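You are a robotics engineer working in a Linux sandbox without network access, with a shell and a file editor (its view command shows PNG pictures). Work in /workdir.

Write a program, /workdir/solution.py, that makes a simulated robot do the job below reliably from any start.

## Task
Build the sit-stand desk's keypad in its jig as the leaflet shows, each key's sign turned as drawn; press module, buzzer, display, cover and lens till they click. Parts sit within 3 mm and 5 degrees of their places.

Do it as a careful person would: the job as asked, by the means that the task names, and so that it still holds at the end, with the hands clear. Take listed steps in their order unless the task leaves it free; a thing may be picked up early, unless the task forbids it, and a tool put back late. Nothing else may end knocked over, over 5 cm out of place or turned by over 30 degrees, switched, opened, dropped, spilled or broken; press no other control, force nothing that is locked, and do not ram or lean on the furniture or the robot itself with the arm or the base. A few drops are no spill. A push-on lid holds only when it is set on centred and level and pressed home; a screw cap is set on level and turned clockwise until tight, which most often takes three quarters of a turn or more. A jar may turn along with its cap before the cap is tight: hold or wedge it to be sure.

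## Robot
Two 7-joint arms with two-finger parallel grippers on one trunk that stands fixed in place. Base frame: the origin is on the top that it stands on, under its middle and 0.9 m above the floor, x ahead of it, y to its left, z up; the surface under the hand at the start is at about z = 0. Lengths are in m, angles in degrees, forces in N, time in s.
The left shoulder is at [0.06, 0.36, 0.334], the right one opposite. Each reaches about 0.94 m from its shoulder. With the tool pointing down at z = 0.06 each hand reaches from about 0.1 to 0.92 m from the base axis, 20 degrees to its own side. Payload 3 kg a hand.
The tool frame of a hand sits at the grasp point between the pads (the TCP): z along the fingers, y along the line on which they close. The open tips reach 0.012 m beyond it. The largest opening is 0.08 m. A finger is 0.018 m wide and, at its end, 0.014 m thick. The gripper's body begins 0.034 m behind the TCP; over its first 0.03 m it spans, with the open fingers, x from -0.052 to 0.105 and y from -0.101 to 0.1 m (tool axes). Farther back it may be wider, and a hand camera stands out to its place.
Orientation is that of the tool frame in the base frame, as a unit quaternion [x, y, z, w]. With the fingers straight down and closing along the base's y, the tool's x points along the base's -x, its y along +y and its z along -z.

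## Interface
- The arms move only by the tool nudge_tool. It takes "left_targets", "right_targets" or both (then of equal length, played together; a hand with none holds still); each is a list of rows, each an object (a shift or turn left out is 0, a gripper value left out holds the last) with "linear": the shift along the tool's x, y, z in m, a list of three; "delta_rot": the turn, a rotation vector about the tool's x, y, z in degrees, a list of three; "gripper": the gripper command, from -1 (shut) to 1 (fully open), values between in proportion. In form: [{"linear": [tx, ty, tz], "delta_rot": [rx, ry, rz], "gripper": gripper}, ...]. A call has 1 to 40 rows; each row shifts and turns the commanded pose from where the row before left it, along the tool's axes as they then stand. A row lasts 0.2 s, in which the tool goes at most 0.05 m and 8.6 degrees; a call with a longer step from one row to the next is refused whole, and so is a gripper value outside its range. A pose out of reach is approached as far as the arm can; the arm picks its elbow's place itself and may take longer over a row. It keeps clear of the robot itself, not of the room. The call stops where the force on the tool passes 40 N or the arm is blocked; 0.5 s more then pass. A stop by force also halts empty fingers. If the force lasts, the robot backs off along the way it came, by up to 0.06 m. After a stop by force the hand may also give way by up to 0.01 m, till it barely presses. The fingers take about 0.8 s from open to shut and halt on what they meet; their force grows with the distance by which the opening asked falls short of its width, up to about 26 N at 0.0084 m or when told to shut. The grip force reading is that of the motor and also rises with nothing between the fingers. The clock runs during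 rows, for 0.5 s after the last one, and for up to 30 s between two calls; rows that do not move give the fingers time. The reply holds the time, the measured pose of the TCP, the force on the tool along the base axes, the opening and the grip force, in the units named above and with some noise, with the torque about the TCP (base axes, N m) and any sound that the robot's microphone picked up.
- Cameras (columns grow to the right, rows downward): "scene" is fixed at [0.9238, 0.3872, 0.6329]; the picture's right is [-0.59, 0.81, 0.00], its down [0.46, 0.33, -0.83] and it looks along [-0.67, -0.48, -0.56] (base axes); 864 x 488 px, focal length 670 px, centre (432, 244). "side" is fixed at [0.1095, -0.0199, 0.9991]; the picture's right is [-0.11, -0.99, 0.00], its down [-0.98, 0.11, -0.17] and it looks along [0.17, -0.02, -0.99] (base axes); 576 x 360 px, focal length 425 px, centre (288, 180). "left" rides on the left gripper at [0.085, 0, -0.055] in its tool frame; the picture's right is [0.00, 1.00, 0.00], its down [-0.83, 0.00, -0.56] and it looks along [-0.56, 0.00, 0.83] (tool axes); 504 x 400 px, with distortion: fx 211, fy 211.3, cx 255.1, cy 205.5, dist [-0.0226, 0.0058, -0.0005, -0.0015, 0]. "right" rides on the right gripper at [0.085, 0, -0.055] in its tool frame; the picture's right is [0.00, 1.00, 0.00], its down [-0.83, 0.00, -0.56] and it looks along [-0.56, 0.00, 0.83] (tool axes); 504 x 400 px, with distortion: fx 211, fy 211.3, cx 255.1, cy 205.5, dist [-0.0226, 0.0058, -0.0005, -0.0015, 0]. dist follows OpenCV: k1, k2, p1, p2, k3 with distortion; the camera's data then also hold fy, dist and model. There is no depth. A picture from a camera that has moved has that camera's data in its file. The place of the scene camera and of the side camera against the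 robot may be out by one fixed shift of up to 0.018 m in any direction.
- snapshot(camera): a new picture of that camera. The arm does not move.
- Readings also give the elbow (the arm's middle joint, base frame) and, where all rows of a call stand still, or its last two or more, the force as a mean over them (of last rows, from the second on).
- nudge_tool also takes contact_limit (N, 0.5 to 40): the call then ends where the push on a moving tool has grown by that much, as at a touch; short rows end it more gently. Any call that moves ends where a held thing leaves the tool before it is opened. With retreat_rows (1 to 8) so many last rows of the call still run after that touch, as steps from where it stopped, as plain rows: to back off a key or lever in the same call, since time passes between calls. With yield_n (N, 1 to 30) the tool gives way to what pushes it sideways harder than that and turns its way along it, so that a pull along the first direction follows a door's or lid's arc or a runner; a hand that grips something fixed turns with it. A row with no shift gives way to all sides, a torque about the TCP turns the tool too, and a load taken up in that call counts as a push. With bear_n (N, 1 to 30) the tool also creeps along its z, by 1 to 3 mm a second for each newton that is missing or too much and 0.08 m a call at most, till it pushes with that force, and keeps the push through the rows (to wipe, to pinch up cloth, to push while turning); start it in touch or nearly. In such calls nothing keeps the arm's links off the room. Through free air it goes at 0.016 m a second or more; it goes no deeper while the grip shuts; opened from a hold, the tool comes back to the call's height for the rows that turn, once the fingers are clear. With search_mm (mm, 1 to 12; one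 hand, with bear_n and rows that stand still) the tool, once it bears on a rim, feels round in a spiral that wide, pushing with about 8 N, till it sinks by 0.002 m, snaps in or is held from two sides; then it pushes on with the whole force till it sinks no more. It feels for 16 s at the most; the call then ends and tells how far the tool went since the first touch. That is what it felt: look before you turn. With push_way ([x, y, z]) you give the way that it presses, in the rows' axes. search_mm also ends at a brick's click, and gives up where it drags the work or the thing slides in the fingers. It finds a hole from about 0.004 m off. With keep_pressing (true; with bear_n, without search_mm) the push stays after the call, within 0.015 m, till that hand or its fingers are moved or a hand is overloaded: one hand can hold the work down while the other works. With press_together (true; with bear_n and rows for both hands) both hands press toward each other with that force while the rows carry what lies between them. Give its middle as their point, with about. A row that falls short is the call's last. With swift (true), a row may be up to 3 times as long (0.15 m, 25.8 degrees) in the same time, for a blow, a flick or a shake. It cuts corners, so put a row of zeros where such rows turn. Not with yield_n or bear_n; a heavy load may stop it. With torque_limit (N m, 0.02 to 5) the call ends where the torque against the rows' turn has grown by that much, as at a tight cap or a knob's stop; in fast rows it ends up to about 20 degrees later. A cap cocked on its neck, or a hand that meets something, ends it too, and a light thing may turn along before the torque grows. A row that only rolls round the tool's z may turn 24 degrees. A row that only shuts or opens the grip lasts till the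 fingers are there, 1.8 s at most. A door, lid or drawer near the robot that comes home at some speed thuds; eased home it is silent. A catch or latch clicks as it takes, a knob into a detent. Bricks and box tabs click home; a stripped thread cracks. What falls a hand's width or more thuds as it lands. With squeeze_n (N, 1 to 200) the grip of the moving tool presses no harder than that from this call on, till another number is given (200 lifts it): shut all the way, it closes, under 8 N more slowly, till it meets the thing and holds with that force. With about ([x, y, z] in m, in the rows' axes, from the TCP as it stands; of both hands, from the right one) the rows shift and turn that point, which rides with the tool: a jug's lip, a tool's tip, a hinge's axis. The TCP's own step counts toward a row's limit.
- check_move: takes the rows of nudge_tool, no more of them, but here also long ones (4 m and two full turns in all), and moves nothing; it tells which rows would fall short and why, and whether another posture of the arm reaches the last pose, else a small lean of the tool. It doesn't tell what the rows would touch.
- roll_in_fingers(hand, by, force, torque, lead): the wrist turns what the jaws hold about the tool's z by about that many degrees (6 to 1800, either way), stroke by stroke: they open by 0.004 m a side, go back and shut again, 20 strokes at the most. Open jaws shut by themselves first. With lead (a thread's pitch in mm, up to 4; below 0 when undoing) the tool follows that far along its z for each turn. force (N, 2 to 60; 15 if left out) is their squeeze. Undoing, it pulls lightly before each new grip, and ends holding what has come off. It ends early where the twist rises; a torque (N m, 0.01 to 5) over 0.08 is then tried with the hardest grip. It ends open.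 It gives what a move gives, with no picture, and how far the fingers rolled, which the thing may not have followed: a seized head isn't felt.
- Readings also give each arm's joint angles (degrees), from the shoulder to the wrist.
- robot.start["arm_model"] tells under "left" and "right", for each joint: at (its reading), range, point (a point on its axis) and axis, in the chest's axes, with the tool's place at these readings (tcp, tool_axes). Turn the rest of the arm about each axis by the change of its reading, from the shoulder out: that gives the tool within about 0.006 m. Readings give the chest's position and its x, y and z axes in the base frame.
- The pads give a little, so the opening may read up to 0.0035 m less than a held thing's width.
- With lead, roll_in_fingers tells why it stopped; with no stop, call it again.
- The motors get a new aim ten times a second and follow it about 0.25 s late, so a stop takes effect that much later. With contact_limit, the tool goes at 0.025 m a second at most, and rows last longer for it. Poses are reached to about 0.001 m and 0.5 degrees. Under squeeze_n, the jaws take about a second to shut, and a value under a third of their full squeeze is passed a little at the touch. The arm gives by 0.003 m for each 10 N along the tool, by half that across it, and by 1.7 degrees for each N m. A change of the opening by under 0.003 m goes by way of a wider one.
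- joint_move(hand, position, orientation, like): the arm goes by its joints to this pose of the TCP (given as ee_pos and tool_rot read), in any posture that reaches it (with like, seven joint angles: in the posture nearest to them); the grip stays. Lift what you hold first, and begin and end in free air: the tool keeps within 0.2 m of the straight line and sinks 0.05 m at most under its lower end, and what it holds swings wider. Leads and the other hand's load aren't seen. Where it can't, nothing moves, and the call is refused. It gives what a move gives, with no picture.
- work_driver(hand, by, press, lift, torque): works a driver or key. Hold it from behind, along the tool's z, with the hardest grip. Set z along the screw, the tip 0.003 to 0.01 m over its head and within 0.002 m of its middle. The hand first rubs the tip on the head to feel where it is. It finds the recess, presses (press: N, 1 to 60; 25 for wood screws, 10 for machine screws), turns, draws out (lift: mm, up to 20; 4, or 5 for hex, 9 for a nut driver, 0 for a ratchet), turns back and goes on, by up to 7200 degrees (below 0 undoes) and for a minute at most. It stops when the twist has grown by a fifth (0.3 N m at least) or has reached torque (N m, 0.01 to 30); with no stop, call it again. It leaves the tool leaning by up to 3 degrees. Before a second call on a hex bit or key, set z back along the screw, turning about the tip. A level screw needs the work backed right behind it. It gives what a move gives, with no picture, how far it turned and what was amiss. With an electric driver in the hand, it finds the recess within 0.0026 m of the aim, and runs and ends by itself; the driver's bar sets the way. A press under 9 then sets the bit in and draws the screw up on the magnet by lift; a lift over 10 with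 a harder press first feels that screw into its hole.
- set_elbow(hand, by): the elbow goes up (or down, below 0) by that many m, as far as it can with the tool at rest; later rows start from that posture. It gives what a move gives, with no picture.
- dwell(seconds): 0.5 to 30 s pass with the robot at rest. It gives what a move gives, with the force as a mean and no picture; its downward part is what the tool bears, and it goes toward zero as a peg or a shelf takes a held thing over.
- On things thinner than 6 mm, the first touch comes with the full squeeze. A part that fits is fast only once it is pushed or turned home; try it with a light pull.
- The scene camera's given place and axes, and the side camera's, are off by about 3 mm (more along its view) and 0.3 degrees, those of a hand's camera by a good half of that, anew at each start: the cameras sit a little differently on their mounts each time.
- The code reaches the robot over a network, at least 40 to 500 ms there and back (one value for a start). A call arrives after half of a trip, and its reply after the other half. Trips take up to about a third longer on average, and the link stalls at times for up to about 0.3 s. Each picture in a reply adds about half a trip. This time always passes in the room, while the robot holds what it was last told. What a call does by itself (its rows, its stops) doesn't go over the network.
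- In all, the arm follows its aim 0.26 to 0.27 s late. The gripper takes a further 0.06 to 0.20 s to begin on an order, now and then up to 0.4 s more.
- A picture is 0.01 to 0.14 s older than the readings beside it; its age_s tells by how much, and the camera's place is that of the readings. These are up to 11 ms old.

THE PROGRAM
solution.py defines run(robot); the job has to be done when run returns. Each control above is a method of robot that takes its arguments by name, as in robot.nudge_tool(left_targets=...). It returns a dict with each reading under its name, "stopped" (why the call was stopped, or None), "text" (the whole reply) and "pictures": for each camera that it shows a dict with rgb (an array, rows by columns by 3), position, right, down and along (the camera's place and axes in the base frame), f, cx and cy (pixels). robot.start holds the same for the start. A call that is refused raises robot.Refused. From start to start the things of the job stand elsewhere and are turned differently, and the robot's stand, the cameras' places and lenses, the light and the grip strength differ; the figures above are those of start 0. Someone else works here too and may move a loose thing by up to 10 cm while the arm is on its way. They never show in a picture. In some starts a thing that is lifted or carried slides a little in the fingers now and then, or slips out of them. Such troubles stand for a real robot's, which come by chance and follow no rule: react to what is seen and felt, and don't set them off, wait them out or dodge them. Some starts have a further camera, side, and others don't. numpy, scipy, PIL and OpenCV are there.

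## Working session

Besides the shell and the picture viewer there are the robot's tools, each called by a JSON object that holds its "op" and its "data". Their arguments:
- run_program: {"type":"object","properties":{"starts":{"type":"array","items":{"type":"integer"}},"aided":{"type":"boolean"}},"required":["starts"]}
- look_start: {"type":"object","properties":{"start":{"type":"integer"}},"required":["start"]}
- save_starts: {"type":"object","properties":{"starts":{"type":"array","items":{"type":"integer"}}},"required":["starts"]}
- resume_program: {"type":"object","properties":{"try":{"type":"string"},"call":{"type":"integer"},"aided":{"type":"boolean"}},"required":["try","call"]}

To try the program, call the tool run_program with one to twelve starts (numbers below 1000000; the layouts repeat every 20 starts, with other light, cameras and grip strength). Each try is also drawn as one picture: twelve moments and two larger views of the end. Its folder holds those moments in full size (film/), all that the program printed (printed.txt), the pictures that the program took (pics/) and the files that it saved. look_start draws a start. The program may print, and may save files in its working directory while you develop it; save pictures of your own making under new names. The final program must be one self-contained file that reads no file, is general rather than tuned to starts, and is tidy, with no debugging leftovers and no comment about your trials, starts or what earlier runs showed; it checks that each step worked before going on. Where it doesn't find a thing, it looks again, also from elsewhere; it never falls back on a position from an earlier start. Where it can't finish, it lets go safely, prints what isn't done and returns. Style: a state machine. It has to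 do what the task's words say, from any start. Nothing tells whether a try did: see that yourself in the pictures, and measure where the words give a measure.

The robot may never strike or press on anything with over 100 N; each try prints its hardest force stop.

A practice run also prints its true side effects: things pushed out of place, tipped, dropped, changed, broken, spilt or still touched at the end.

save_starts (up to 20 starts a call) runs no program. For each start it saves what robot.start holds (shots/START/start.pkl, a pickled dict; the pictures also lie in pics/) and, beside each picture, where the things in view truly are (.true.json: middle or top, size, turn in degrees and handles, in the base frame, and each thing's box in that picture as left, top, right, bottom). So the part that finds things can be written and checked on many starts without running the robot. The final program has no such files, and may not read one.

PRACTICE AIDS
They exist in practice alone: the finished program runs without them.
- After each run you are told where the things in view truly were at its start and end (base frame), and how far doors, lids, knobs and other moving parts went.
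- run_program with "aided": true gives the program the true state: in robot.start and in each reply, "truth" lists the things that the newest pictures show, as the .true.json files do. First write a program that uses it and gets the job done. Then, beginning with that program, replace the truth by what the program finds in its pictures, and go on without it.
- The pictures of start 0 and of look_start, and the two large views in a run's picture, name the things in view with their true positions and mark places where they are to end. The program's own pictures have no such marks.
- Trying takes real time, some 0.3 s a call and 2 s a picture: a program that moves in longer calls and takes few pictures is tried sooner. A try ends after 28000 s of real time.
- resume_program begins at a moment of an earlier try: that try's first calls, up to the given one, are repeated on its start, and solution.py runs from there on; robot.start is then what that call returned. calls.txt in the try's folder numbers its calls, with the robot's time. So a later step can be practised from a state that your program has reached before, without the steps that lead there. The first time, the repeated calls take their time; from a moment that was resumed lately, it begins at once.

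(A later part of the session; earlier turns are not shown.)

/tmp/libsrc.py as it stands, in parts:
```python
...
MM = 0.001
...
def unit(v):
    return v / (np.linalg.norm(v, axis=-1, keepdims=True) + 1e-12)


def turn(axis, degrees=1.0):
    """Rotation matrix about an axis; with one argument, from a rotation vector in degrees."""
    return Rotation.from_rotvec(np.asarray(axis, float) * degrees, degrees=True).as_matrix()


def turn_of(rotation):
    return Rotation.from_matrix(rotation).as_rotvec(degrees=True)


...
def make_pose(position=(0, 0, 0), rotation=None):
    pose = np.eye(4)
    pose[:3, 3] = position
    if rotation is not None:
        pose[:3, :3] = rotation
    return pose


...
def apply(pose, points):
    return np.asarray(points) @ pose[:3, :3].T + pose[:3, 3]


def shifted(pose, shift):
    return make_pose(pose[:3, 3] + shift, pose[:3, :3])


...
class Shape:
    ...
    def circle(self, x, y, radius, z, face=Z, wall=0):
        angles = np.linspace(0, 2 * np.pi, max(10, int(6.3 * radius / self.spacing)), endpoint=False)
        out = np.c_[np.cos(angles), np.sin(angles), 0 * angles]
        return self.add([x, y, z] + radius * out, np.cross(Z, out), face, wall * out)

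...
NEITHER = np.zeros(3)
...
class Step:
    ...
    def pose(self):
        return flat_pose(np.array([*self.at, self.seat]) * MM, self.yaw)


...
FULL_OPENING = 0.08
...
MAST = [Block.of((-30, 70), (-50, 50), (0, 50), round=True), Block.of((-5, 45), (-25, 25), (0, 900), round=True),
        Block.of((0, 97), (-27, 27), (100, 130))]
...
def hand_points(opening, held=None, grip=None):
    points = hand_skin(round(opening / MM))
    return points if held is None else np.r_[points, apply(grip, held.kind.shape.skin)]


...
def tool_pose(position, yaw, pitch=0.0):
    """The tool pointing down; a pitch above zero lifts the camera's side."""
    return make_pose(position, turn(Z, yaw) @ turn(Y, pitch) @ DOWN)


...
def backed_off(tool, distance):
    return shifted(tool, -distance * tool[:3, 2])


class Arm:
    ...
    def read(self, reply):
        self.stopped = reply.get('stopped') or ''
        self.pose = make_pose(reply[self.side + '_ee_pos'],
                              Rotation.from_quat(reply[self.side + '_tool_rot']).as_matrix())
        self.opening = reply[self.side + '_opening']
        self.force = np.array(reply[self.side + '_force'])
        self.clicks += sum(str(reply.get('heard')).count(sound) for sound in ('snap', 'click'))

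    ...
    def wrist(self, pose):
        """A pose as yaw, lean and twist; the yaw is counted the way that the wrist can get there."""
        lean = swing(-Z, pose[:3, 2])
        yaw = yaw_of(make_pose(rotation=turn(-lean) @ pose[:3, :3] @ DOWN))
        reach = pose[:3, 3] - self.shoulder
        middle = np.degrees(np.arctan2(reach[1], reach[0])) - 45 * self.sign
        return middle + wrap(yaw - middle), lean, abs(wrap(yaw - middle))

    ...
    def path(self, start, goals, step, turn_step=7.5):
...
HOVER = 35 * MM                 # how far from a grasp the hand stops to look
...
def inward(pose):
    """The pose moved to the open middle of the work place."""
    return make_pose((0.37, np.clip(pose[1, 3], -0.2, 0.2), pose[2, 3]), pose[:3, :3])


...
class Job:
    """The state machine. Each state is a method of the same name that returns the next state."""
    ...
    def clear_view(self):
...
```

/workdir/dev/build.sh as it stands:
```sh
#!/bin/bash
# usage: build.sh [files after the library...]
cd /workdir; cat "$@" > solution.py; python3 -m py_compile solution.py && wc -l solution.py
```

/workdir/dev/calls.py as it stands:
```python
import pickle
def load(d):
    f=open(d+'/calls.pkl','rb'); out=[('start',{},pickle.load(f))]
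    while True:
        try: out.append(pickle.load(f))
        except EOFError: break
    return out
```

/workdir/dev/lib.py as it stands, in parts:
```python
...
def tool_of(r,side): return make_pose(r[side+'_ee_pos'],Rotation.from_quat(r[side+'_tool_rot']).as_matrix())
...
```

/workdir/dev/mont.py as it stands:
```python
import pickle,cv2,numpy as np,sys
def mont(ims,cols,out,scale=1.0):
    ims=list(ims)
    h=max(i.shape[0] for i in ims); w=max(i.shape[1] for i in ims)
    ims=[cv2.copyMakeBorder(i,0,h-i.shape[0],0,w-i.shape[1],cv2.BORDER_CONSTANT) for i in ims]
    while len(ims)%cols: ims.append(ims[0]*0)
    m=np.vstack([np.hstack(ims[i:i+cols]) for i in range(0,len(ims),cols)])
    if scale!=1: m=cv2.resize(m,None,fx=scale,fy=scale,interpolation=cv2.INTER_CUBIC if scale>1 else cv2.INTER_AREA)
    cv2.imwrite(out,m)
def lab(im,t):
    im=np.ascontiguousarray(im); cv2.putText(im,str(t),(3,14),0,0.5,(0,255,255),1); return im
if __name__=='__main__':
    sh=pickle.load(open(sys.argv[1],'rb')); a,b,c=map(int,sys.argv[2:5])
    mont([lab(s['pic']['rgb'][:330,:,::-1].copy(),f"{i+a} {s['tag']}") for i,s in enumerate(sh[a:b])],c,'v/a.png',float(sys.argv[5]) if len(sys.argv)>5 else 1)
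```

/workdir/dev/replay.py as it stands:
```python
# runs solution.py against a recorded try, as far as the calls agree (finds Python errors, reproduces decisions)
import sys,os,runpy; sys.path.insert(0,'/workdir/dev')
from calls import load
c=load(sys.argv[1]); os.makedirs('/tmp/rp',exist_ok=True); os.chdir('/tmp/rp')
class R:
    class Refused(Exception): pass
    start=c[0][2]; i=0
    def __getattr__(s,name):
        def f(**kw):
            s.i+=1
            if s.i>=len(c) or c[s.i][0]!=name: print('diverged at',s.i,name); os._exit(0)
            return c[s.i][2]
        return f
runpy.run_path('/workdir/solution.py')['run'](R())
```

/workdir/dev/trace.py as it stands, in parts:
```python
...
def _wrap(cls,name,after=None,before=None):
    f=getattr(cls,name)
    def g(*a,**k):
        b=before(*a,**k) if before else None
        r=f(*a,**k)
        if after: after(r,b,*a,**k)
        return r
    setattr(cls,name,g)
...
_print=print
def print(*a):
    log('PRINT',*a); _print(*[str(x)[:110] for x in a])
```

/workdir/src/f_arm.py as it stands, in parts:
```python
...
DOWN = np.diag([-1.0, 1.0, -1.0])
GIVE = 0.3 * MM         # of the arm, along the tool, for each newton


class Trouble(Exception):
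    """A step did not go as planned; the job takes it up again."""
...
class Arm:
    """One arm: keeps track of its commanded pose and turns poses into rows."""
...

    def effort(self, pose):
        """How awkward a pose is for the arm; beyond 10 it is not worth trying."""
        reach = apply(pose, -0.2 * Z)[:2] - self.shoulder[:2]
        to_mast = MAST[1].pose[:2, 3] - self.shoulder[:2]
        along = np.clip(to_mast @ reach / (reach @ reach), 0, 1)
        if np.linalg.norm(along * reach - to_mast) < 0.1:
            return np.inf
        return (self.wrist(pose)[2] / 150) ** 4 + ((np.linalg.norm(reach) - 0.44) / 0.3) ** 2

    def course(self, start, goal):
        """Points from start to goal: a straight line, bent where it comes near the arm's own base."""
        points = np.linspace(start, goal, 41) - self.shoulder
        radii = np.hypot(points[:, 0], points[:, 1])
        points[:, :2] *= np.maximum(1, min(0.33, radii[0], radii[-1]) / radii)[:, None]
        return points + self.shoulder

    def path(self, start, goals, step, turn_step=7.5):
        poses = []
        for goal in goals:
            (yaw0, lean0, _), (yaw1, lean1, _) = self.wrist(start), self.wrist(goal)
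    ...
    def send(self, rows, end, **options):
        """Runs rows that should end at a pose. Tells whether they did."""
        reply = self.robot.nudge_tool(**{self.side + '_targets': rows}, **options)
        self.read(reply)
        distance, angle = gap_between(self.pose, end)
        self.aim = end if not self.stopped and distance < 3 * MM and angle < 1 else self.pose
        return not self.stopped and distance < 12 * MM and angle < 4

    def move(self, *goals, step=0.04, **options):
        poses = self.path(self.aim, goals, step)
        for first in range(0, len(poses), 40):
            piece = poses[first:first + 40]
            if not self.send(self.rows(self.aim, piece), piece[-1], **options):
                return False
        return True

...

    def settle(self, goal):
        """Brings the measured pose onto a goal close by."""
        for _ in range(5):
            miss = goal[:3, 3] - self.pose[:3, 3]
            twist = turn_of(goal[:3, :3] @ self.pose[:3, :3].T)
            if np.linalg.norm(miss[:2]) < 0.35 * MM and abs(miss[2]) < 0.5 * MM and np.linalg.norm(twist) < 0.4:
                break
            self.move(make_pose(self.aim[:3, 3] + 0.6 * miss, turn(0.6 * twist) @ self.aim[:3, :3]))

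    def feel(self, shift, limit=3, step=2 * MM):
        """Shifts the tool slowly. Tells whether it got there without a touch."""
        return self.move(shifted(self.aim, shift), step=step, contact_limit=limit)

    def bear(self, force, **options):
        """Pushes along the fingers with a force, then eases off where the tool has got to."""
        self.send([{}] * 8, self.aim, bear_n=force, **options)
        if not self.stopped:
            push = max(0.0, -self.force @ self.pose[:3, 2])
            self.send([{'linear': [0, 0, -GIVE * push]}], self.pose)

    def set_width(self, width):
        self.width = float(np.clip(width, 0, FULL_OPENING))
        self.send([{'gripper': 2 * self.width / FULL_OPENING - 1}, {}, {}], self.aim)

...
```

View /workdir/runs/014_start20/film.png

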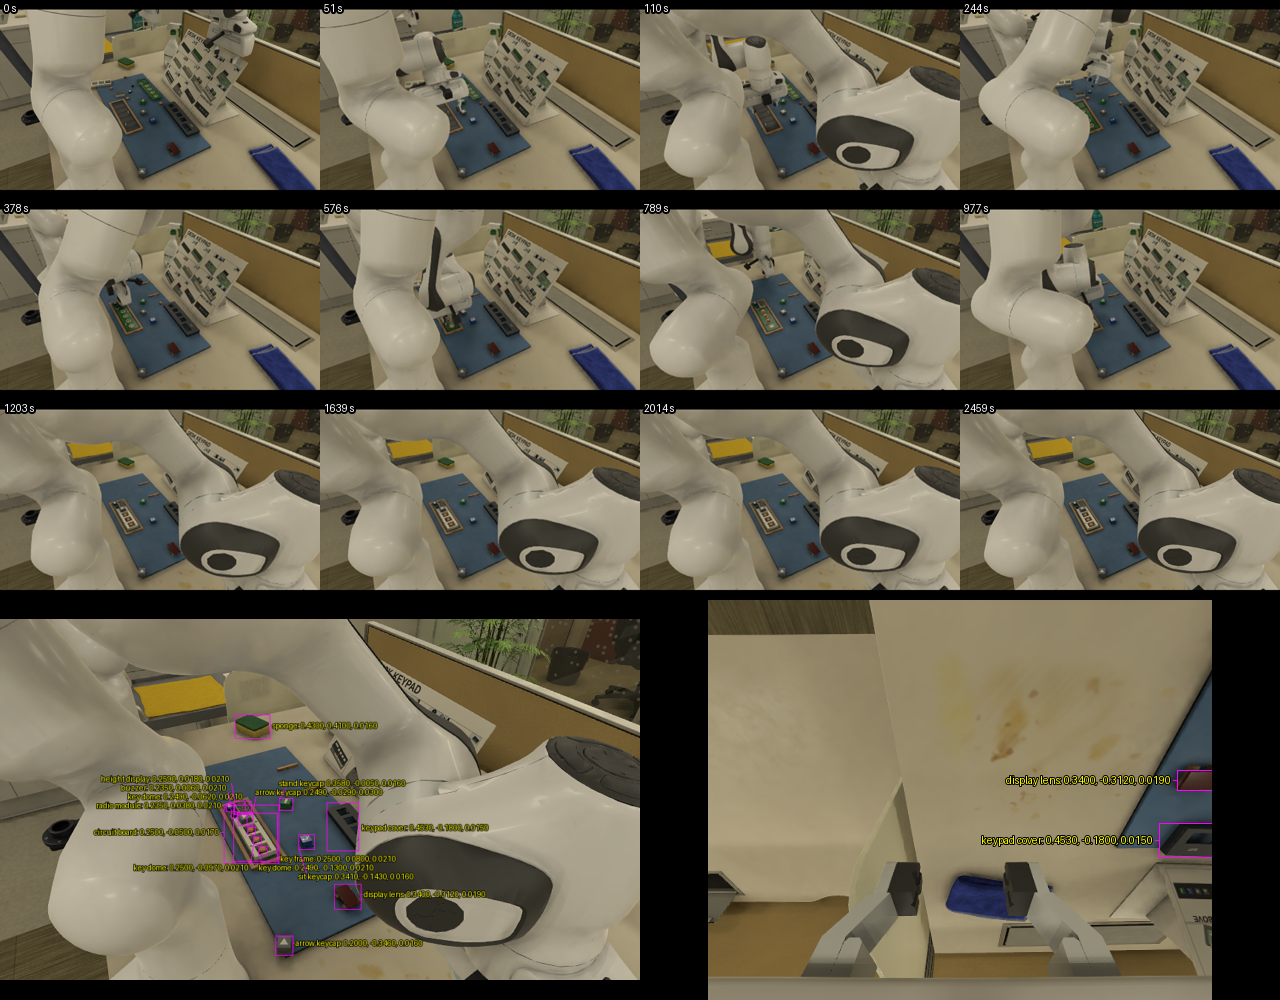

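```bash
cd /workdir; cat > dev/e6.py <<'E'

import pickle
def bend(tool,S):
    F=apply(tool,-0.21*Z); v=S-F; rho=np.linalg.norm(v-(v@tool[:3,2])*tool[:3,2])
    c=(v@v+0.088**2-0.215**2)/(2*0.088*rho)
    return np.degrees(np.arccos(np.clip(c,-1,1)))
def run(robot):
    job=Job(robot); job.clear_view()
    rng=np.random.default_rng(int(abs(robot.start['left_ee_pos'][0])*1e4)+5); out=[]
    for i in range(800):
        arm=job.arms[i%2]; cross=(i//2)%3>0
        s=arm.sign*(-1 if cross else 1)
        r=rng.uniform(0.09,0.2); az=rng.uniform(-70,40)
        p=np.array([0.06+r*np.cos(np.radians(az)),s*(0.36+r*np.sin(np.radians(az))),0.025])
        for k in range(300):
            pitch=0 if rng.random()<0.2 else rng.uniform(-26,50)
            yaw=rng.uniform(-180,180)
            tool=tool_pose(p,yaw,pitch); above=backed_off(tool,HOVER)
            high=shifted(above,Z*0.01)
            col=min(np.hypot(*(apply(t,hand_points(0.03))[:,:2]-[0.06,0.36*s]).T).min() for t in(tool,))
            if col>0.06 and bend(tool,arm.shoulder)<45 and np.linalg.norm(apply(tool,-0.21*Z)-arm.shoulder)<0.8 and arm.wrist(tool)[2]<160: break
        else: continue
        res=[]
        for goals in ([inward(arm.aim),inward(high),high,above,tool],):
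            rows=arm.rows(arm.aim,arm.path(arm.aim,goals,0.1,45))
            try: t=robot.check_move(**{arm.side+'_targets':rows})['text']
            except robot.Refused as e: t='refused '+str(e)
            res.append((len(rows),t))
        out.append((arm.side,cross,r,az,yaw,pitch,tool,res))
    pickle.dump(out,open('reach.pkl','wb'))
E
dev/build.sh src/[a-z]_*.py dev/e6.py
```

```text
1777 solution.py
```

{"op": "run_program", "data": {"starts": [21,22], "aided": true}}

```text
start 21: the program ran to its end; ended at 77 s after 730 calls; force stops 0; side effects: none; picture: runs/016_start21/film.png
truly, at the start (base frame, m): circuit board middle [0.43, 0.185, 0.019], turned -90.0 degrees; key dome middle [0.239, 0.281, 0.013], turned 90.0 degrees; key dome middle [0.389, 0.057, 0.013], turned -119.0 degrees; key dome middle [0.374, 0.006, 0.013], turned -109.0 degrees; key dome middle [0.337, 0.246, 0.013], turned 18.0 degrees; key frame middle [0.245, 0.359, 0.013], turned -174.0 degrees; arrow keycap middle [0.353, -0.052, 0.016], turned -42.0 degrees; arrow keycap middle [0.265, -0.31, 0.008], turned -172.0 degrees; sit keycap middle [0.428, 0.052, 0.016], turned -103.0 degrees; stand keycap middle [0.371, -0.112, 0.016], turned 26.0 degrees; radio module middle [0.339, 0.107, 0.013], turned 54.0 degrees; buzzer middle [0.325, 0.045, 0.013], turned 61.0 degrees; height display middle [0.29, -0.084, 0.013], turned -5.0 degrees; keypad cover middle [0.43, -0.085, 0.015], turned -90.0 degrees; display lens middle [0.34, -0.212, 0.019], turned -90.0 degrees; spray bottle trigger middle [0.73, 0.375, 0.225], turned to -0.0 degrees (shut 0.0, open 20.0)
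truly, at the end (base frame, m): circuit board middle [0.43, 0.185, 0.019], turned -90.0 degrees; key dome middle [0.239, 0.281, 0.013], turned 90.0 degrees; key dome middle [0.389, 0.057, 0.013], turned -119.0 degrees; key dome middle [0.374, 0.006, 0.013], turned -109.0 degrees; key dome middle [0.337, 0.246, 0.013], turned 18.0 degrees; key frame middle [0.245, 0.359, 0.013], turned -174.0 degrees; arrow keycap middle [0.353, -0.052, 0.016], turned -42.0 degrees; arrow keycap middle [0.265, -0.31, 0.008], turned -172.0 degrees; sit keycap middle [0.428, 0.052, 0.016], turned -103.0 degrees; stand keycap middle [0.371, -0.112, 0.016], turned 26.0 degrees; radio module middle [0.339, 0.107, 0.013], turned 54.0 degrees; buzzer middle [0.325, 0.045, 0.013], turned 61.0 degrees; height display middle [0.29, -0.084, 0.013], turned -5.0 degrees; keypad cover middle [0.43, -0.085, 0.015], turned -90.0 degrees; display lens middle [0.34, -0.212, 0.019], turned -90.0 degrees; sponge middle [0.43, 0.51, 0.016]
truly, parts that move: spray bottle trigger turns from 0 (shut) to 20 (open) degrees: -0 at the start, -0 to -0 on the way, -0 at the end

start 22: the program ran to its end; ended at 61 s after 735 calls; force stops 0; side effects: none; picture: runs/016_start22/film.png
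truly, at the start (base frame, m): circuit board middle [0.38, 0.235, 0.019], turned -90.0 degrees; key dome middle [0.333, 0.448, 0.005], turned 134.0 degrees; key dome middle [0.45, 0.312, 0.005], turned -81.0 degrees; key dome middle [0.149, 0.058, 0.013], turned -95.0 degrees; key dome middle [0.224, 0.349, 0.013], turned -51.0 degrees; key frame middle [0.312, 0.146, 0.013], turned -88.0 degrees; arrow keycap middle [0.433, 0.092, 0.014], turned -77.0 degrees; arrow keycap middle [0.203, -0.136, 0.016], turned -179.0 degrees; sit keycap middle [0.244, -0.158, 0.016], turned 94.0 degrees; stand keycap middle [0.302, -0.054, 0.016], turned -180.0 degrees; radio module middle [0.271, 0.401, 0.013], turned 32.0 degrees; buzzer middle [0.292, 0.285, 0.013], turned 61.0 degrees; height display middle [0.313, 0.337, 0.013], turned 129.0 degrees; keypad cover middle [0.376, -0.137, 0.015], turned -82.0 degrees; display lens middle [0.29, -0.162, 0.019], turned -90.0 degrees; sponge middle [0.38, 0.56, 0.016]
truly, at the end (base frame, m): circuit board middle [0.38, 0.235, 0.019], turned -90.0 degrees; key dome middle [0.333, 0.448, 0.005], turned 134.0 degrees; key dome middle [0.45, 0.312, 0.005], turned -81.0 degrees; key dome middle [0.149, 0.058, 0.013], turned -95.0 degrees; key dome middle [0.224, 0.349, 0.013], turned -51.0 degrees; key frame middle [0.312, 0.146, 0.013], turned -88.0 degrees; arrow keycap middle [0.433, 0.092, 0.014], turned -77.0 degrees; arrow keycap middle [0.203, -0.136, 0.016], turned -179.0 degrees; sit keycap middle [0.244, -0.158, 0.016], turned 94.0 degrees; stand keycap middle [0.302, -0.054, 0.016], turned -180.0 degrees; radio module middle [0.271, 0.401, 0.013], turned 32.0 degrees; buzzer middle [0.292, 0.285, 0.013], turned 61.0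 degrees; height display middle [0.313, 0.337, 0.013], turned 129.0 degrees; keypad cover middle [0.376, -0.137, 0.015], turned -82.0 degrees; display lens middle [0.29, -0.162, 0.019], turned -90.0 degrees; sponge middle [0.38, 0.56, 0.016]
```

```bash
cd /workdir; sed -i "s#^D=.*#D=[x for s in('015_start20','015_start21','016_start21','016_start22') for x in pickle.load(open(f'runs/{s}/reach.pkl','rb'))]#" dev/r1.py; cat > dev/r2.py <<'E'
__name__='x'
exec(open('/workdir/dev/r1.py').read())
# picture: ok/fail over (r,az) for own and cross, and feature scatter
ims=[]
def scatter(R,fx,fy,xr,yr,title):
    im=np.full((420,500,3),255,np.uint8)
    for x in R:
        u=int((fx(x)-xr[0])/(xr[1]-xr[0])*500); v=int(420-(fy(x)-yr[0])/(yr[1]-yr[0])*420)
        c=(0,160,0) if x['c']=='ok' else (0,0,255) if 'body' in x['c'] else (255,0,0) if 'other' in x['c'] else (0,0,0)
        cv2.circle(im,(u,v),2,c,-1)
    cv2.putText(im,title+f' x{xr} y{yr}',(4,14),0,0.42,(0,0,0)); cv2.rectangle(im,(0,0),(499,419),(0,0,0))
    ims.append(im)
for x in rows:
    t=x['tool']; S=np.array([0.06,0.36*x['sg'],0.334]); B=S*[1,-1 if x['cross'] else 1,1]
    F=apply(t,-0.21*Z); v=S-F; W=F+0.088*unit(v-(v@t[:3,2])*t[:3,2])
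    line=np.linspace(F,W,5); line=np.r_[line,np.linspace(W,W+0.2*unit((S-W)*[1,1,0]),8)]
    x['arm']=np.hypot(*(line-B)[:,:2].T).min()
    x['col']=np.hypot(*(apply(t,hand_points(0.03))[:,:2]-B[:2]).T).min()
own=[x for x in rows if not x['cross'] and x['phi']<45]; cr=[x for x in rows if x['cross'] and x['far']<0.8]
scatter(own,lambda x:x['col'],lambda x:x['pitch'],(0.05,0.15),(-30,55),'own col/pitch')
scatter([x for x in own if x['col']>0.09],lambda x:x['tw'],lambda x:x['phi'],(-180,180),(-5,50),'own tw/phi')
scatter([x for x in own if x['c']=='ok'or x['col']>0.085],lambda x:x['r'],lambda x:x['az'],(0.08,0.22),(-75,45),'own r/az')
scatter(cr,lambda x:x['col'],lambda x:x['arm'],(0.05,0.15),(0.05,0.3),'cross col/arm')
scatter([x for x in cr if x['col']>0.09],lambda x:x['arm'],lambda x:x['az'],(0.05,0.3),(-75,45),'cross arm/az')
scatter([x for x in cr if x['c']=='ok'or x['col']>0.085 and x['arm']>0.17],lambda x:x['r'],lambda x:x['az'],(0.08,0.22),(-75,45),'cross r/az')
cv2.imwrite('v/reach.png',np.vstack([np.hstack(ims[:3]),np.hstack(ims[3:])]))
for x in sorted(rows,key=lambda x:x['r']):
    if x['c']=='ok' and x['r']<0.122: print(x['cross'],'%.3f az%4.0f yaw%5.0f p%4.0f far%.3f col%.3f arm%.3f tw%5.0f'%(x['r'],x['az'],x['yaw']*x['sg'],x['pitch'],x['far'],x['col'],x['arm'],x['tw']))
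E
python3 dev/r2.py | head -70
```

```text
(no output)
```

View /workdir/v/reach.png

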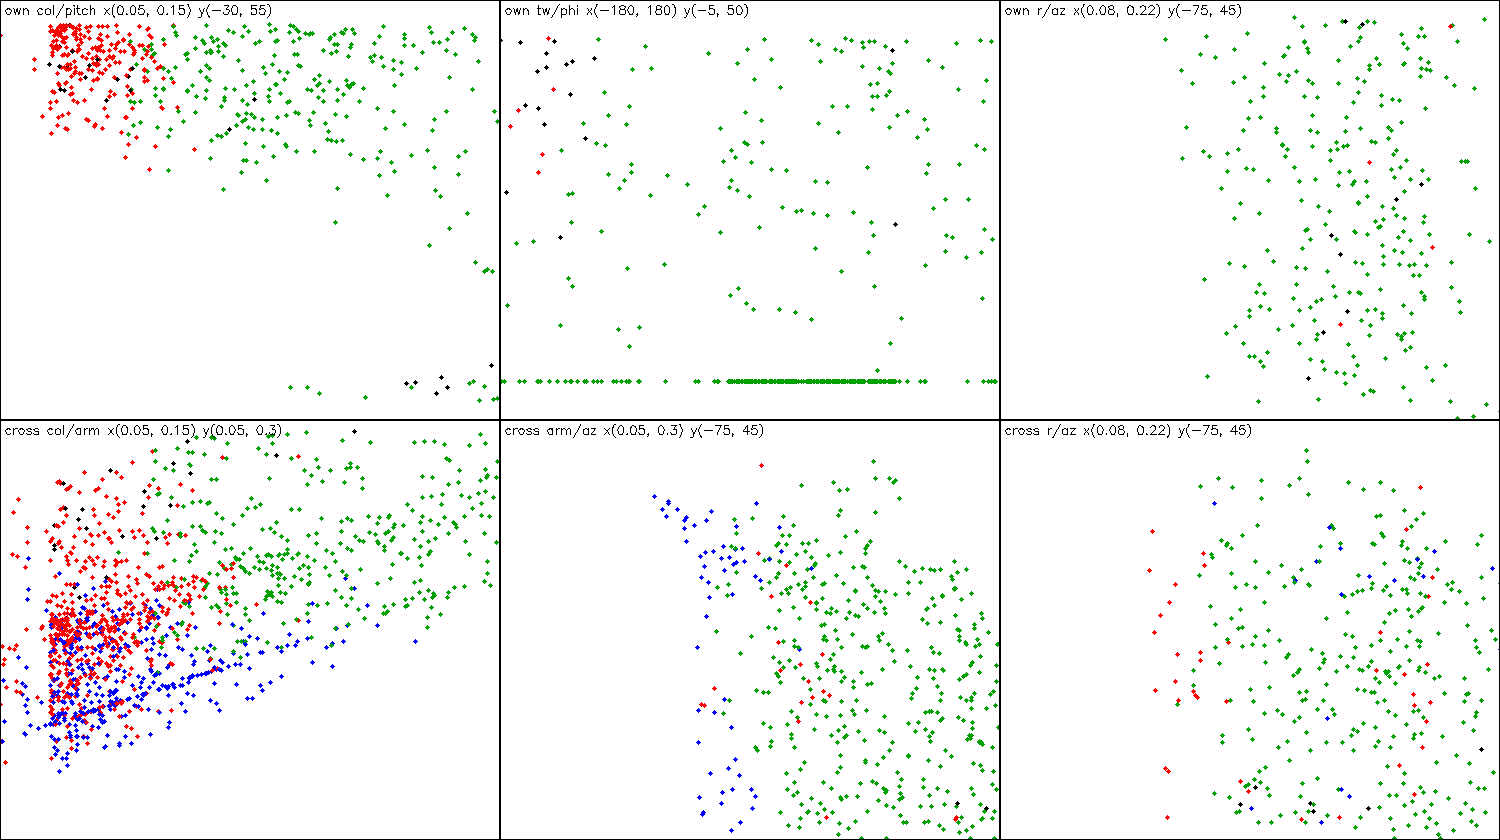

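```bash
cd /workdir; cat > dev/s1.py <<'E'
exec(open('/workdir/dev/lib.py').read())
from calls import load
c=load(sys.argv[1]); a,b=int(sys.argv[2]),int(sys.argv[3])
last={s:tool_of(c[0][2],s) for s in('left','right')}
for i,(n,kw,r) in enumerate(c[:b]):
    if n!='nudge_tool': continue
    s='left' if 'left_targets' in kw else 'right'
    T=tool_of(r,s); rows=kw[s+'_targets']
    d=last[s][:3,:3]@sum(np.array(x.get('linear',[0,0,0]),float) for x in rows)
    if i>=a and np.linalg.norm(d)<0.04: print(i,s[0],len(rows),'cmd',np.round(d*1e3,1),'got',np.round((T[:3,3]-last[s][:3,3])*1e3,1),'err',np.round((T[:3,3]-last[s][:3,3]-d)*1e3,1),{k:v for k,v in kw.items() if 'targets' not in k},'STOP' if r['stopped'] else '')
    last[s]=T
E
python3 dev/s1.py runs/014_start20 640 750; grep -n -A4 '^INSERT' runs/014_start20/log.txt | grep -v '^--' | cut -c1-150 | grep -v nudge | head -70
```

```text
640 l 4 cmd [-0. -0. -8.] got [-1.6  0.9 -8. ] err [-1.6  0.9 -0. ] {'contact_limit': 4} 
641 l 1 cmd [ 0.9 -0.1  0.1] got [ 1.6 -0.7  0. ] err [ 0.7 -0.6 -0.1] {} 
642 l 1 cmd [-0.1  0.3  0.1] got [-0.2 -0.1  0. ] err [-0.1 -0.4 -0.1] {} 
643 l 1 cmd [0.  0.4 0.1] got [ 0.9  1.  -0.2] err [ 0.9  0.6 -0.3] {} 
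644 l 1 cmd [-0.5 -0.2  0.2] got [-1.3 -0.5  0.3] err [-0.8 -0.3  0.1] {} 
645 l 1 cmd [0.3 0.1 0.1] got [ 1.4 -0.4  0.7] err [ 1.1 -0.5  0.6] {} 
646 l 3 cmd [0. 0. 0.] got [-0.1  0.  -0.1] err [-0.1  0.  -0.1] {} 
647 l 3 cmd [ 0.  0. 12.] got [ 0.1 -0.2 11.1] err [ 0.1 -0.2 -0.9] {'contact_limit': 8} 
651 l 2 cmd [ -0.    0.1 -16. ] got [  0.5   1.2 -16.8] err [ 0.5  1.1 -0.8] {} 
652 l 1 cmd [-0.9 -0.8 -0.3] got [-0.7 -1.4 -0.7] err [ 0.2 -0.6 -0.4] {} 
653 l 1 cmd [-0.5  0.1  0.1] got [-0.7  0.6 -0.1] err [-0.2  0.5 -0.2] {} 
654 l 1 cmd [-0.1 -0.3  0.2] got [-0.6 -0.9  0. ] err [-0.5 -0.6 -0.2] {} 
655 l 1 cmd [0.2 0.3 0.2] got [0. 0. 0.] err [-0.2 -0.3 -0.2] {} 
656 l 1 cmd [0.2 0.3 0.2] got [0.7 1.  1. ] err [0.5 0.7 0.8] {} 
657 l 4 cmd [-0. -0. -8.] got [-1.  -0.2 -6.3] err [-1.  -0.2  1.7] {'contact_limit': 3} STOP
658 l 3 cmd [0. 0. 0.] got [0.1 0.  0. ] err [0.1 0.  0. ] {} 
659 l 2 cmd [ 0.  0. 35.] got [-0.3  0.2 34.7] err [-0.3  0.2 -0.3] {} 
663 l 6 cmd [  0.6 -29.8   7.5] got [  1.  -30.9   2.5] err [ 0.4 -1.1 -5. ] {} 
675 r 3 cmd [0. 0. 0.] got [ 0.1 -0.4  0.1] err [ 0.1 -0.4  0.1] {} 
685 r 1 cmd [-0.4 -0.1 -0.1] got [-0.1  0.   0.2] err [0.3 0.1 0.3] {} 
686 r 7 cmd [  0.  -0. -27.] got [ -1.1  -1.1 -27.7] err [-1.1 -1.1 -0.7] {'contact_limit': 4} 
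687 r 1 cmd [-0.8  0.  -0.6] got [-1.1  0.3 -0.9] err [-0.3  0.3 -0.3] {} 
688 r 4 cmd [ 0.  0. -8.] got [ 0.4  0.3 -6.8] err [0.4 0.3 1.2] {'contact_limit': 4} 
689 r 1 cmd [-0.4 -0.3 -0.8] got [ 0.   0.1 -1. ] err [ 0.4  0.4 -0.2] {} 
690 r 1 cmd [-0.4 -0.4 -0.2] got [-1.3 -0.5 -0.6] err [-0.9 -0.1 -0.4] {} 
691 r 1 cmd [ 0.4 -0.1  0.1] got [0.3 0.3 0.1] err [-0.1  0.4 -0. ] {} 
692 r 1 cmd [ 0.2 -0.3  0.1] got [-0.4 -0.4 -0.2] err [-0.6 -0.1 -0.3] {} 
693 r 1 cmd [ 0.5 -0.   0.2] got [ 1.4 -0.6  0.7] err [ 0.9 -0.6  0.5] {} 
694 r 3 cmd [0. 0. 0.] got [-0.2  0.  -0.4] err [-0.2  0.  -0.4] {} 
695 r 3 cmd [-0.  -0.1 12. ] got [ 0.6 -0.4 11.4] err [ 0.6 -0.3 -0.6] {'contact_limit': 8} 
699 r 2 cmd [ -0.  -0. -16.] got [  0.6   1.5 -16.3] err [ 0.6  1.5 -0.3] {} 
700 r 1 cmd [ 0.9 -0.2  0.6] got [ 0.6 -0.6 -0.4] err [-0.3 -0.4 -1. ] {} 
701 r 1 cmd [0.5 0.1 0.8] got [0.4 0.7 1.5] err [-0.1  0.6  0.7] {} 
702 r 1 cmd [ 0.3 -0.3 -0.1] got [ 1.1 -0.3  0. ] err [ 0.8 -0.   0.1] {} 
703 r 1 cmd [-0.4 -0.1 -0.1] got [0. 0. 0.] err [0.4 0.1 0.1] {} 
704 r 1 cmd [-0.4 -0.1 -0.1] got [-0.6 -0.9 -0.2] err [-0.2 -0.8 -0.1] {} 
705 r 8 cmd [ -0.   -0.1 -16. ] got [  0.3   0.3 -12.7] err [0.3 0.4 3.3] {'contact_limit': 3} STOP
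706 r 3 cmd [0. 0. 0.] got [-0.1  0.   0. ] err [-0.1  0.   0. ] {} 
707 r 2 cmd [-0.  -0.2 35. ] got [-1.9 -0.7 34.7] err [-1.9 -0.5 -0.3] {} 
711 r 6 cmd [-0.3 31.5  7. ] got [ 0.5 32.3  3. ] err [ 0.8  0.8 -4. ] {} 
715 r 3 cmd [0. 0. 0.] got [ 0.4  0.8 -0.1] err [ 0.4  0.8 -0.1] {} 
721 r 6 cmd [-31.1  -5.    0. ] got [-31.9  -4.4  -4.6] err [-0.8  0.6 -4.6] {} 
725 r 1 cmd [ 0.3  0.2 -0. ] got [ 0.8 -0.5  0.1] err [ 0.5 -0.7  0.1] {} 
726 r 7 cmd [  0.1   0.1 -27. ] got [  0.   -0.2 -27. ] err [-0.1 -0.3 -0. ] {'contact_limit': 4} 
727 r 1 cmd [ 0.9  0.2 -0. ] got [ 1.3 -0.4 -0.1] err [ 0.4 -0.6 -0.1] {} 
728 r 1 cmd [0.1 0.4 0. ] got [0.1 0.6 0. ] err [ 0.   0.2 -0. ] {} 
729 r 4 cmd [ 0.  0. -8.] got [ 0.   0.  -8.1] err [-0.  -0.  -0.1] {'contact_limit': 4} 
730 r 3 cmd [0. 0. 0.] got [ 0.  -0.1  0.1] err [ 0.  -0.1  0.1] {} 
731 r 3 cmd [-0.1 -0.  12. ] got [ 0.1  0.4 11.4] err [ 0.2  0.4 -0.6] {'contact_limit': 8} 
735 r 2 cmd [ -0.2   0.  -16. ] got [ -0.1  -0.7 -15.7] err [ 0.1 -0.7  0.3] {} 
736 r 1 cmd [ 0.2  0.9 -0.1] got [ 0.   1.2 -0.2] err [-0.2  0.3 -0.1] {} 
737 r 1 cmd [ 0.2  0.2 -0. ] got [0.2 0.  0. ] err [-0.  -0.2  0. ] {} 
738 r 1 cmd [ 0.1  0.2 -0. ] got [-0.4  0.3 -0.5] err [-0.5  0.1 -0.5] {} 
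739 r 1 cmd [ 0.4 -0.   0.3] got [0.6 1.  0.8] err [0.2 1.  0.5] {} 
740 r 1 cmd [-0.  -0.6 -0.2] got [ 0.7 -0.7 -0.3] err [ 0.7 -0.1 -0.1] {} 
741 r 6 cmd [ -0.   0. -11.] got [ 0.3  0.2 -2.1] err [0.3 0.2 8.9] {'contact_limit': 3} STOP
742 r 8 cmd [0. 0. 0.] got [-2.7  0.4 -5.8] err [-2.7  0.4 -5.8] {'bear_n': 8, 'search_mm': 3} STOP
743 r 3 cmd [0. 0. 0.] got [ 0.   0.  -0.1] err [ 0.   0.  -0.1] {} 
744 r 2 cmd [ 0.  -0.1 35. ] got [ 1.3  0.7 34.7] err [ 1.3  0.8 -0.3] {} 
748 r 6 cmd [ 1.6 30.4  2.4] got [ 0.  29.6 -0.9] err [-1.6 -0.8 -3.3] {} 
39:INSERT #155 t=218.5 cpu=30 right circuit board
40-   settle [0.3, -0.1, 0.2] 0.3
41-   feel False {} -0.17 -0.58 1.74 -0.08 -0.24 -0.11 [-0.7, 0.1, 0.0]
42-CHECK #164 t=232.0 cpu=30 right circuit board
43-   placed circuit board -0.22 -0.45 -0.51 -0.04 -0.05 0.23 0.88 2
62:INSERT #199 t=272.6 cpu=30 right radio module
63-   settle [-0.6, -0.4, -0.1] 0.2
65-   feel False {} -0.26 0.41 -0.34 -0.08 0.15 0.16 [0.0, 0.0, 0.8]
66-   bear None {} -0.56 0.21 -0.34 -0.08 0.15 0.16 [0.3, -0.9, 3.0]
88:INSERT #239 t=320.4 cpu=31 right buzzer
89-   settle [-0.5, -1.1, -0.6] 0.2
91-   feel False {} 0.98 -0.41 -0.04 0.16 -0.16 0.00 [-0.5, 0.4, 0.9]
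92-   bear None {} 1.04 -0.61 -0.04 0.16 -0.00 0.00 [0.8, 1.5, 1.0]
114:INSERT #285 t=378.0 cpu=32 right display
115-   settle [-0.0, -0.4, -0.0] 0.4
117-   feel False {} 0.79 -0.37 0.28 -0.07 0.11 0.02 [-0.7, -0.2, 0.2]
118-   bear None {} 0.49 -0.66 0.18 -0.07 0.11 0.02 [0.3, 0.1, 0.5]
140:INSERT #326 t=429.0 cpu=33 right key dome
141-   settle [-0.5, -0.1, -0.1] 0.1
142-   feel False {} 0.53 0.95 -0.07 0.08 0.08 -0.04 [0.0, -0.3, 0.7]
143-CHECK #335 t=441.9 cpu=33 right key dome
144-   guide circuit board 0.90 -0.26 -1.28 -0.03 -0.04 0.07
164:INSERT #369 t=479.9 cpu=35 right key dome
165-   settle [-0.1, 0.2, 0.3] 0.2
166-   feel False {} -0.21 0.15 -0.27 0.00 0.24 -0.01 [-0.7, 0.1, 0.8]
167-CHECK #377 t=491.4 cpu=35 right key dome
168-   guide circuit board 0.65 -0.33 -1.27 -0.03 -0.04 0.00
188:INSERT #409 t=527.5 cpu=36 right key dome
189-   settle [-0.2, 0.2, 0.5] 0.4
190-   feel False {} -0.22 -0.53 1.44 -0.24 -0.08 -0.23 [0.5, 0.1, -0.1]
192-   bear None {'search_mm': 3} -0.30 1.75 0.44 -0.32 -0.16 0.42 [-1.3, -1.6, 2.1]
215:INSERT #454 t=586.0 cpu=37 right key dome
216-   settle [-0.6, 0.1, -0.7] 0.4
217-   feel False {} -1.15 0.16 2.08 -0.17 0.34 0.03 [0.3, 0.7, 0.0]
219-   bear None {'search_mm': 3} -1.49 -3.48 0.08 0.06 -0.69 0.15 [0.8, -1.6, 3.4]
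242:INSERT #494 t=642.6 cpu=38 right key dome
243-   settle [0.1, -0.2, -0.4] 0.2
244-   feel False {} 0.16 0.20 1.83 0.16 -0.02 -0.16 [-0.6, 0.3, 1.1]
246-   bear None {'search_mm': 3} -2.36 2.54 -0.57 -0.08 0.06 0.49 [-1.5, -1.0, 0.2]
284:INSERT #568 t=740.0 cpu=40 right key dome
285-   settle [-0.1, 0.1, 0.1] 0.2
286-   feel False {} -0.94 -0.10 2.29 0.16 0.08 0.10 [0.3, 0.9, 1.8]
288-   bear None {'search_mm': 3} 1.00 1.13 0.39 0.24 0.33 0.91 [-0.1, 0.2, 1.9]
330:INSERT #650 t=852.1 cpu=42 left key dome
331-   settle [0.3, 0.6, 0.7] 0.1
332-   feel False {} -0.37 -0.74 -0.59 -0.08 -0.02 0.10 [-0.5, -0.2, 0.8]
333-CHECK #659 t=865.0 cpu=42 left key dome
334-   guide circuit board 0.74 0.47 -1.22 -0.03 -0.04 -0.14
358:INSERT #698 t=916.3 cpu=43 right key frame
359-   settle [0.1, -0.7, -0.1] 0.1
360-   feel False {} 0.43 0.36 0.22 -0.00 0.06 0.02 [-0.4, -0.2, 0.2]
361-CHECK #707 t=930.4 cpu=43 right key frame
362-   guide circuit board 0.74 0.47 -1.22 -0.03 -0.04 -0.14
382:INSERT #734 t=963.1 cpu=44 right arrow key
383-   settle [0.7, 0.3, 0.0] 0.1
384-   feel False {} -0.53 0.98 5.91 -0.08 -0.00 -0.06 [0.0, 0.3, -0.3]
386-   bear None {'search_mm': 3} -0.93 -1.72 0.11 -0.08 -0.00 -0.06 [-0.6, -1.3, 1.5]
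```

```bash
cd /workdir; cat > /tmp/hook.py <<'E'

_E=open('/tmp/err.txt','w',buffering=1)
def _se(r,b,a,rows,end,**k):
    if not a.stopped and 'bear_n' not in k:
        e=(a.pose[:3,3]-end[:3,3])*1e3; d=(end[:3,3]-b[:3,3])*1e3
        _print(REC._n,a.sign,len(rows),*np.round(e,2),*np.round(turn_of(a.pose[:3,:3]@end[:3,:3].T),2),*np.round(d,1),*np.round(end[:3,3]*1e3),file=_E)
_wrap(Arm,'send',before=lambda a,*x,**k:a.aim,after=_se)
E
dev/build.sh src/[a-z]_*.py dev/trace.py dev/recorder.py /tmp/hook.py; timeout 400 python3 dev/replay.py runs/014_start20 | tail -3; python3 - <<'E'
import numpy as np
d=np.loadtxt('/tmp/err.txt'); d=d[d[:,0]<750]; print(len(d))
np.set_printoptions(precision=2,suppress=True)
for name,m in(('all',np.ones(len(d),bool)),('down',(d[:,11]<-5)&(np.hypot(d[:,9],d[:,10])<3)),('up',(d[:,11]>5)&(np.hypot(d[:,9],d[:,10])<3)),('tiny',np.linalg.norm(d[:,9:12],axis=1)<2),('long',np.linalg.norm(d[:,9:12],axis=1)>50)):
    for s in(1,-1):
        k=m&(d[:,1]==s); print(name,s,k.sum(),d[k,3:9].mean(0),d[k,3:9].std(0))
k=np.flatnonzero((np.linalg.norm(d[1:,9:12],axis=1)<20)&(np.linalg.norm(d[1:,9:12],axis=1)>5))
print([np.corrcoef(d[k,i],d[k+1,i])[0,1].round(2) for i in range(3,9)])
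E
```

```text
1844 solution.py
key dome: it is not home
key dome: stopped in row 12 (left hand): the held thing left the tool; the commanded pose is now the measured 
Not done: arrow key, sit key, stand key, cover, lens
407
all 1 64 [ 0.34  0.37  0.53 -0.05  0.07  0.03] [0.85 0.71 0.76 0.12 0.15 0.16]
all -1 343 [-0.17 -0.07 -0.3  -0.03  0.02 -0.06] [0.8  0.79 0.74 0.21 0.2  0.19]
down 1 5 [ 0.3   0.42  0.6  -0.1   0.21 -0.02] [0.91 1.   0.75 0.05 0.11 0.08]
down -1 39 [-0.18 -0.11 -0.34 -0.04  0.03 -0.08] [0.78 0.75 0.77 0.21 0.21 0.23]
up 1 4 [ 0.24 -0.01  0.13 -0.05  0.07 -0.02] [0.36 0.25 0.78 0.1  0.09 0.05]
up -1 29 [-0.05 -0.09 -0.46  0.   -0.   -0.06] [0.74 0.81 0.62 0.16 0.16 0.21]
tiny 1 31 [ 0.44  0.5   0.45 -0.06  0.1   0.02] [0.6  0.7  0.68 0.14 0.16 0.2 ]
tiny -1 209 [-0.23 -0.08 -0.31 -0.03  0.03 -0.06] [0.7  0.73 0.65 0.22 0.21 0.19]
long 1 17 [ 0.29  0.24  0.63 -0.01 -0.04  0.09] [1.29 0.66 0.87 0.08 0.09 0.12]
long -1 36 [-0.09  0.07 -0.25 -0.08 -0.01 -0.08] [1.22 1.11 1.2  0.18 0.19 0.17]
[np.float64(0.69), np.float64(0.68), np.float64(0.69), np.float64(0.96), np.float64(0.89), np.float64(0.77)]
```

```bash
cd /workdir; python3 - <<'E'
import re
def sub(path,old,new,count=1):
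    s=open(path).read(); assert s.count(old)>=1,(path,old); open(path,'w').write(s.replace(old,new,count))
p='src/f_arm.py'
sub(p,'''GIVE = 0.3 * MM         # of the arm, along the tool, for each newton
''','''GIVE = 0.3 * MM         # of the arm, along the tool, for each newton
WRIST_BACK, WRIST_ASIDE = 0.21, 0.088       # where the wrist lies from the TCP
FOLDED, STRETCHED = 0.215, 0.8              # how near to the shoulder and how far from it the wrist gets
''')
s=open(p).read()
a=s.index('    def effort(self'); b=s.index('    def course(self')
s=s[:a]+'''    def effort(self, pose):
        """How awkward a pose is for the arm; beyond 10 it is not worth trying."""
        reach = apply(pose, -WRIST_BACK * Z) - self.shoulder
        bases = self.shoulder[:2] * [[1, 1], [1, -1]]

        def passes(post):
            along = np.clip((post - bases[0]) @ reach[:2] / (reach[:2] @ reach[:2]), 0, 1)
            return np.linalg.norm(bases[0] + along * reach[:2] - post)

        fold = (reach @ reach + WRIST_ASIDE ** 2 - FOLDED ** 2) / (
            2 * WRIST_ASIDE * np.linalg.norm(np.cross(reach, pose[:3, 2])) + 1e-9)
        if fold < 0.6 or np.linalg.norm(reach) > STRETCHED or passes(MAST[1].pose[:2, 3]) < 0.1:
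            return np.inf
        room = np.linalg.norm(apply(pose, hand_points(FULL_OPENING))[:, None, :2] - bases, axis=2).min()
        tightness = (max(0, 1 - fold) / 0.2, max(0, 0.1 - room) / 0.008, max(0, 0.195 - passes(bases[1])) / 0.018)
        return (np.square(tightness).sum() + (self.wrist(pose)[2] / 150) ** 4
                + ((np.linalg.norm(reach[:2]) - 0.44) / 0.3) ** 2)

'''+s[b:]
a=s.index('    def settle(self'); b=s.index('    def feel(self')
s=s[:a]+'''    def settle(self, goal, gains=(0.7, 0.45, 0.3)):
        """Brings the tool onto a goal close by. It lands with some scatter, so the corrections fade."""
        for gain in gains:
            miss = goal[:3, 3] - self.pose[:3, 3]
            twist = turn_of(goal[:3, :3] @ self.pose[:3, :3].T)
            self.move(make_pose(self.aim[:3, 3] + gain * miss, turn(gain * twist) @ self.aim[:3, :3]))

'''+s[b:]
a=s.index('    def bear(self'); b=s.index('    def set_width(self')
s=s[:a]+'''    def bear(self, force, shifts=(NEITHER,) * 8, **options):
        """Pushes along the fingers with a force while the tool shifts, then eases off where it has got to."""
        self.send([{'linear': (shift @ self.aim[:3, :3]).tolist()} for shift in shifts], self.aim,
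                  bear_n=force, **options)
        if not self.stopped:
            push = max(0.0, -self.force @ self.pose[:3, 2])
            self.send([{'linear': [0, 0, -GIVE * push]}], self.pose)

    def wiggle(self, centre, radius):
        """Bears lightly on the work and circles round a place, so that a part on a rim drops in."""
        circle = [centre + radius * turn(Z, angle) @ X for angle in range(0, 361, 30)]
        self.bear(3, np.diff([self.pose[:3, 3], *[centre] * 3, *circle, *[centre] * 3], axis=0) * [1, 1, 0])

'''+s[b:]
open(p,'w').write(s)
E
cat > dev/r3.py <<'E'
__name__='x'
exec(open('/workdir/dev/r1.py').read())
class Rb: start=pickle.load(open('shots/0/start.pkl','rb'))
arms={1:Arm(Rb,'left'),-1:Arm(Rb,'right')}
t0=time.time()
for x in rows: x['e']=arms[x['sg']].effort(x['tool'])
print((time.time()-t0)/len(rows))
edges=[0,.5,1,1.5,2,3,4,5,6,8,10,15,1e9,np.inf]
for cross in(0,1):
    R=[x for x in rows if x['cross']==cross]
    print(' '.join('%.3g:%d/%d'%(a,sum(x['c']=='ok' for x in R if a<=x['e']<b or a==1e9 and x['e']>a),sum(1 for x in R if a<=x['e']<b or a==1e9 and x['e']>a)) for a,b in zip(edges,edges[1:])))
E
python3 dev/r3.py; python3 - <<'E'
import json
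for s in range(20):
    d=json.load(open(f'/workdir/shots/{s}/pics/000_scene.true.json'))['things']
    b=[t for t in d if t['name']=='circuit board']
    if b: print(s,[round(b[0]['centre'][0]-.18,3),round(b[0]['centre'][1]-.135,3)],end='; ')
E
```

```text
0.00030503226218505785
0:296/296 0.5:76/81 1:46/50 1.5:43/50 2:30/61 3:9/28 4:10/29 5:7/16 6:9/32 8:7/28 10:2/59 15:0/157 1e+09:2/474
0:91/92 0.5:119/125 1:119/123 1.5:48/52 2:57/73 3:18/37 4:13/28 5:10/26 6:12/58 8:2/38 10:3/122 15:0/508 1e+09:44/618
0 [0.25, -0.05]; 1 [0.25, 0.05]; 2 [0.2, 0.1]; 3 [0.25, 0.05]; 4 [0.25, 0.05]; 5 [0.25, 0.05]; 6 [0.25, -0.05]; 7 [0.25, 0.05]; 8 [0.25, -0.05]; 9 [0.25, 0.05]; 10 [0.2, 0.1]; 11 [0.25, -0.05]; 12 [0.25, -0.05]; 13 [0.2, 0.15]; 14 [0.25, 0.05]; 15 [0.25, -0.05]; 16 [0.2, 0.0]; 17 [0.25, -0.05]; 18 [0.25, 0.05]; 19 [0.25, 0.05]; 
```

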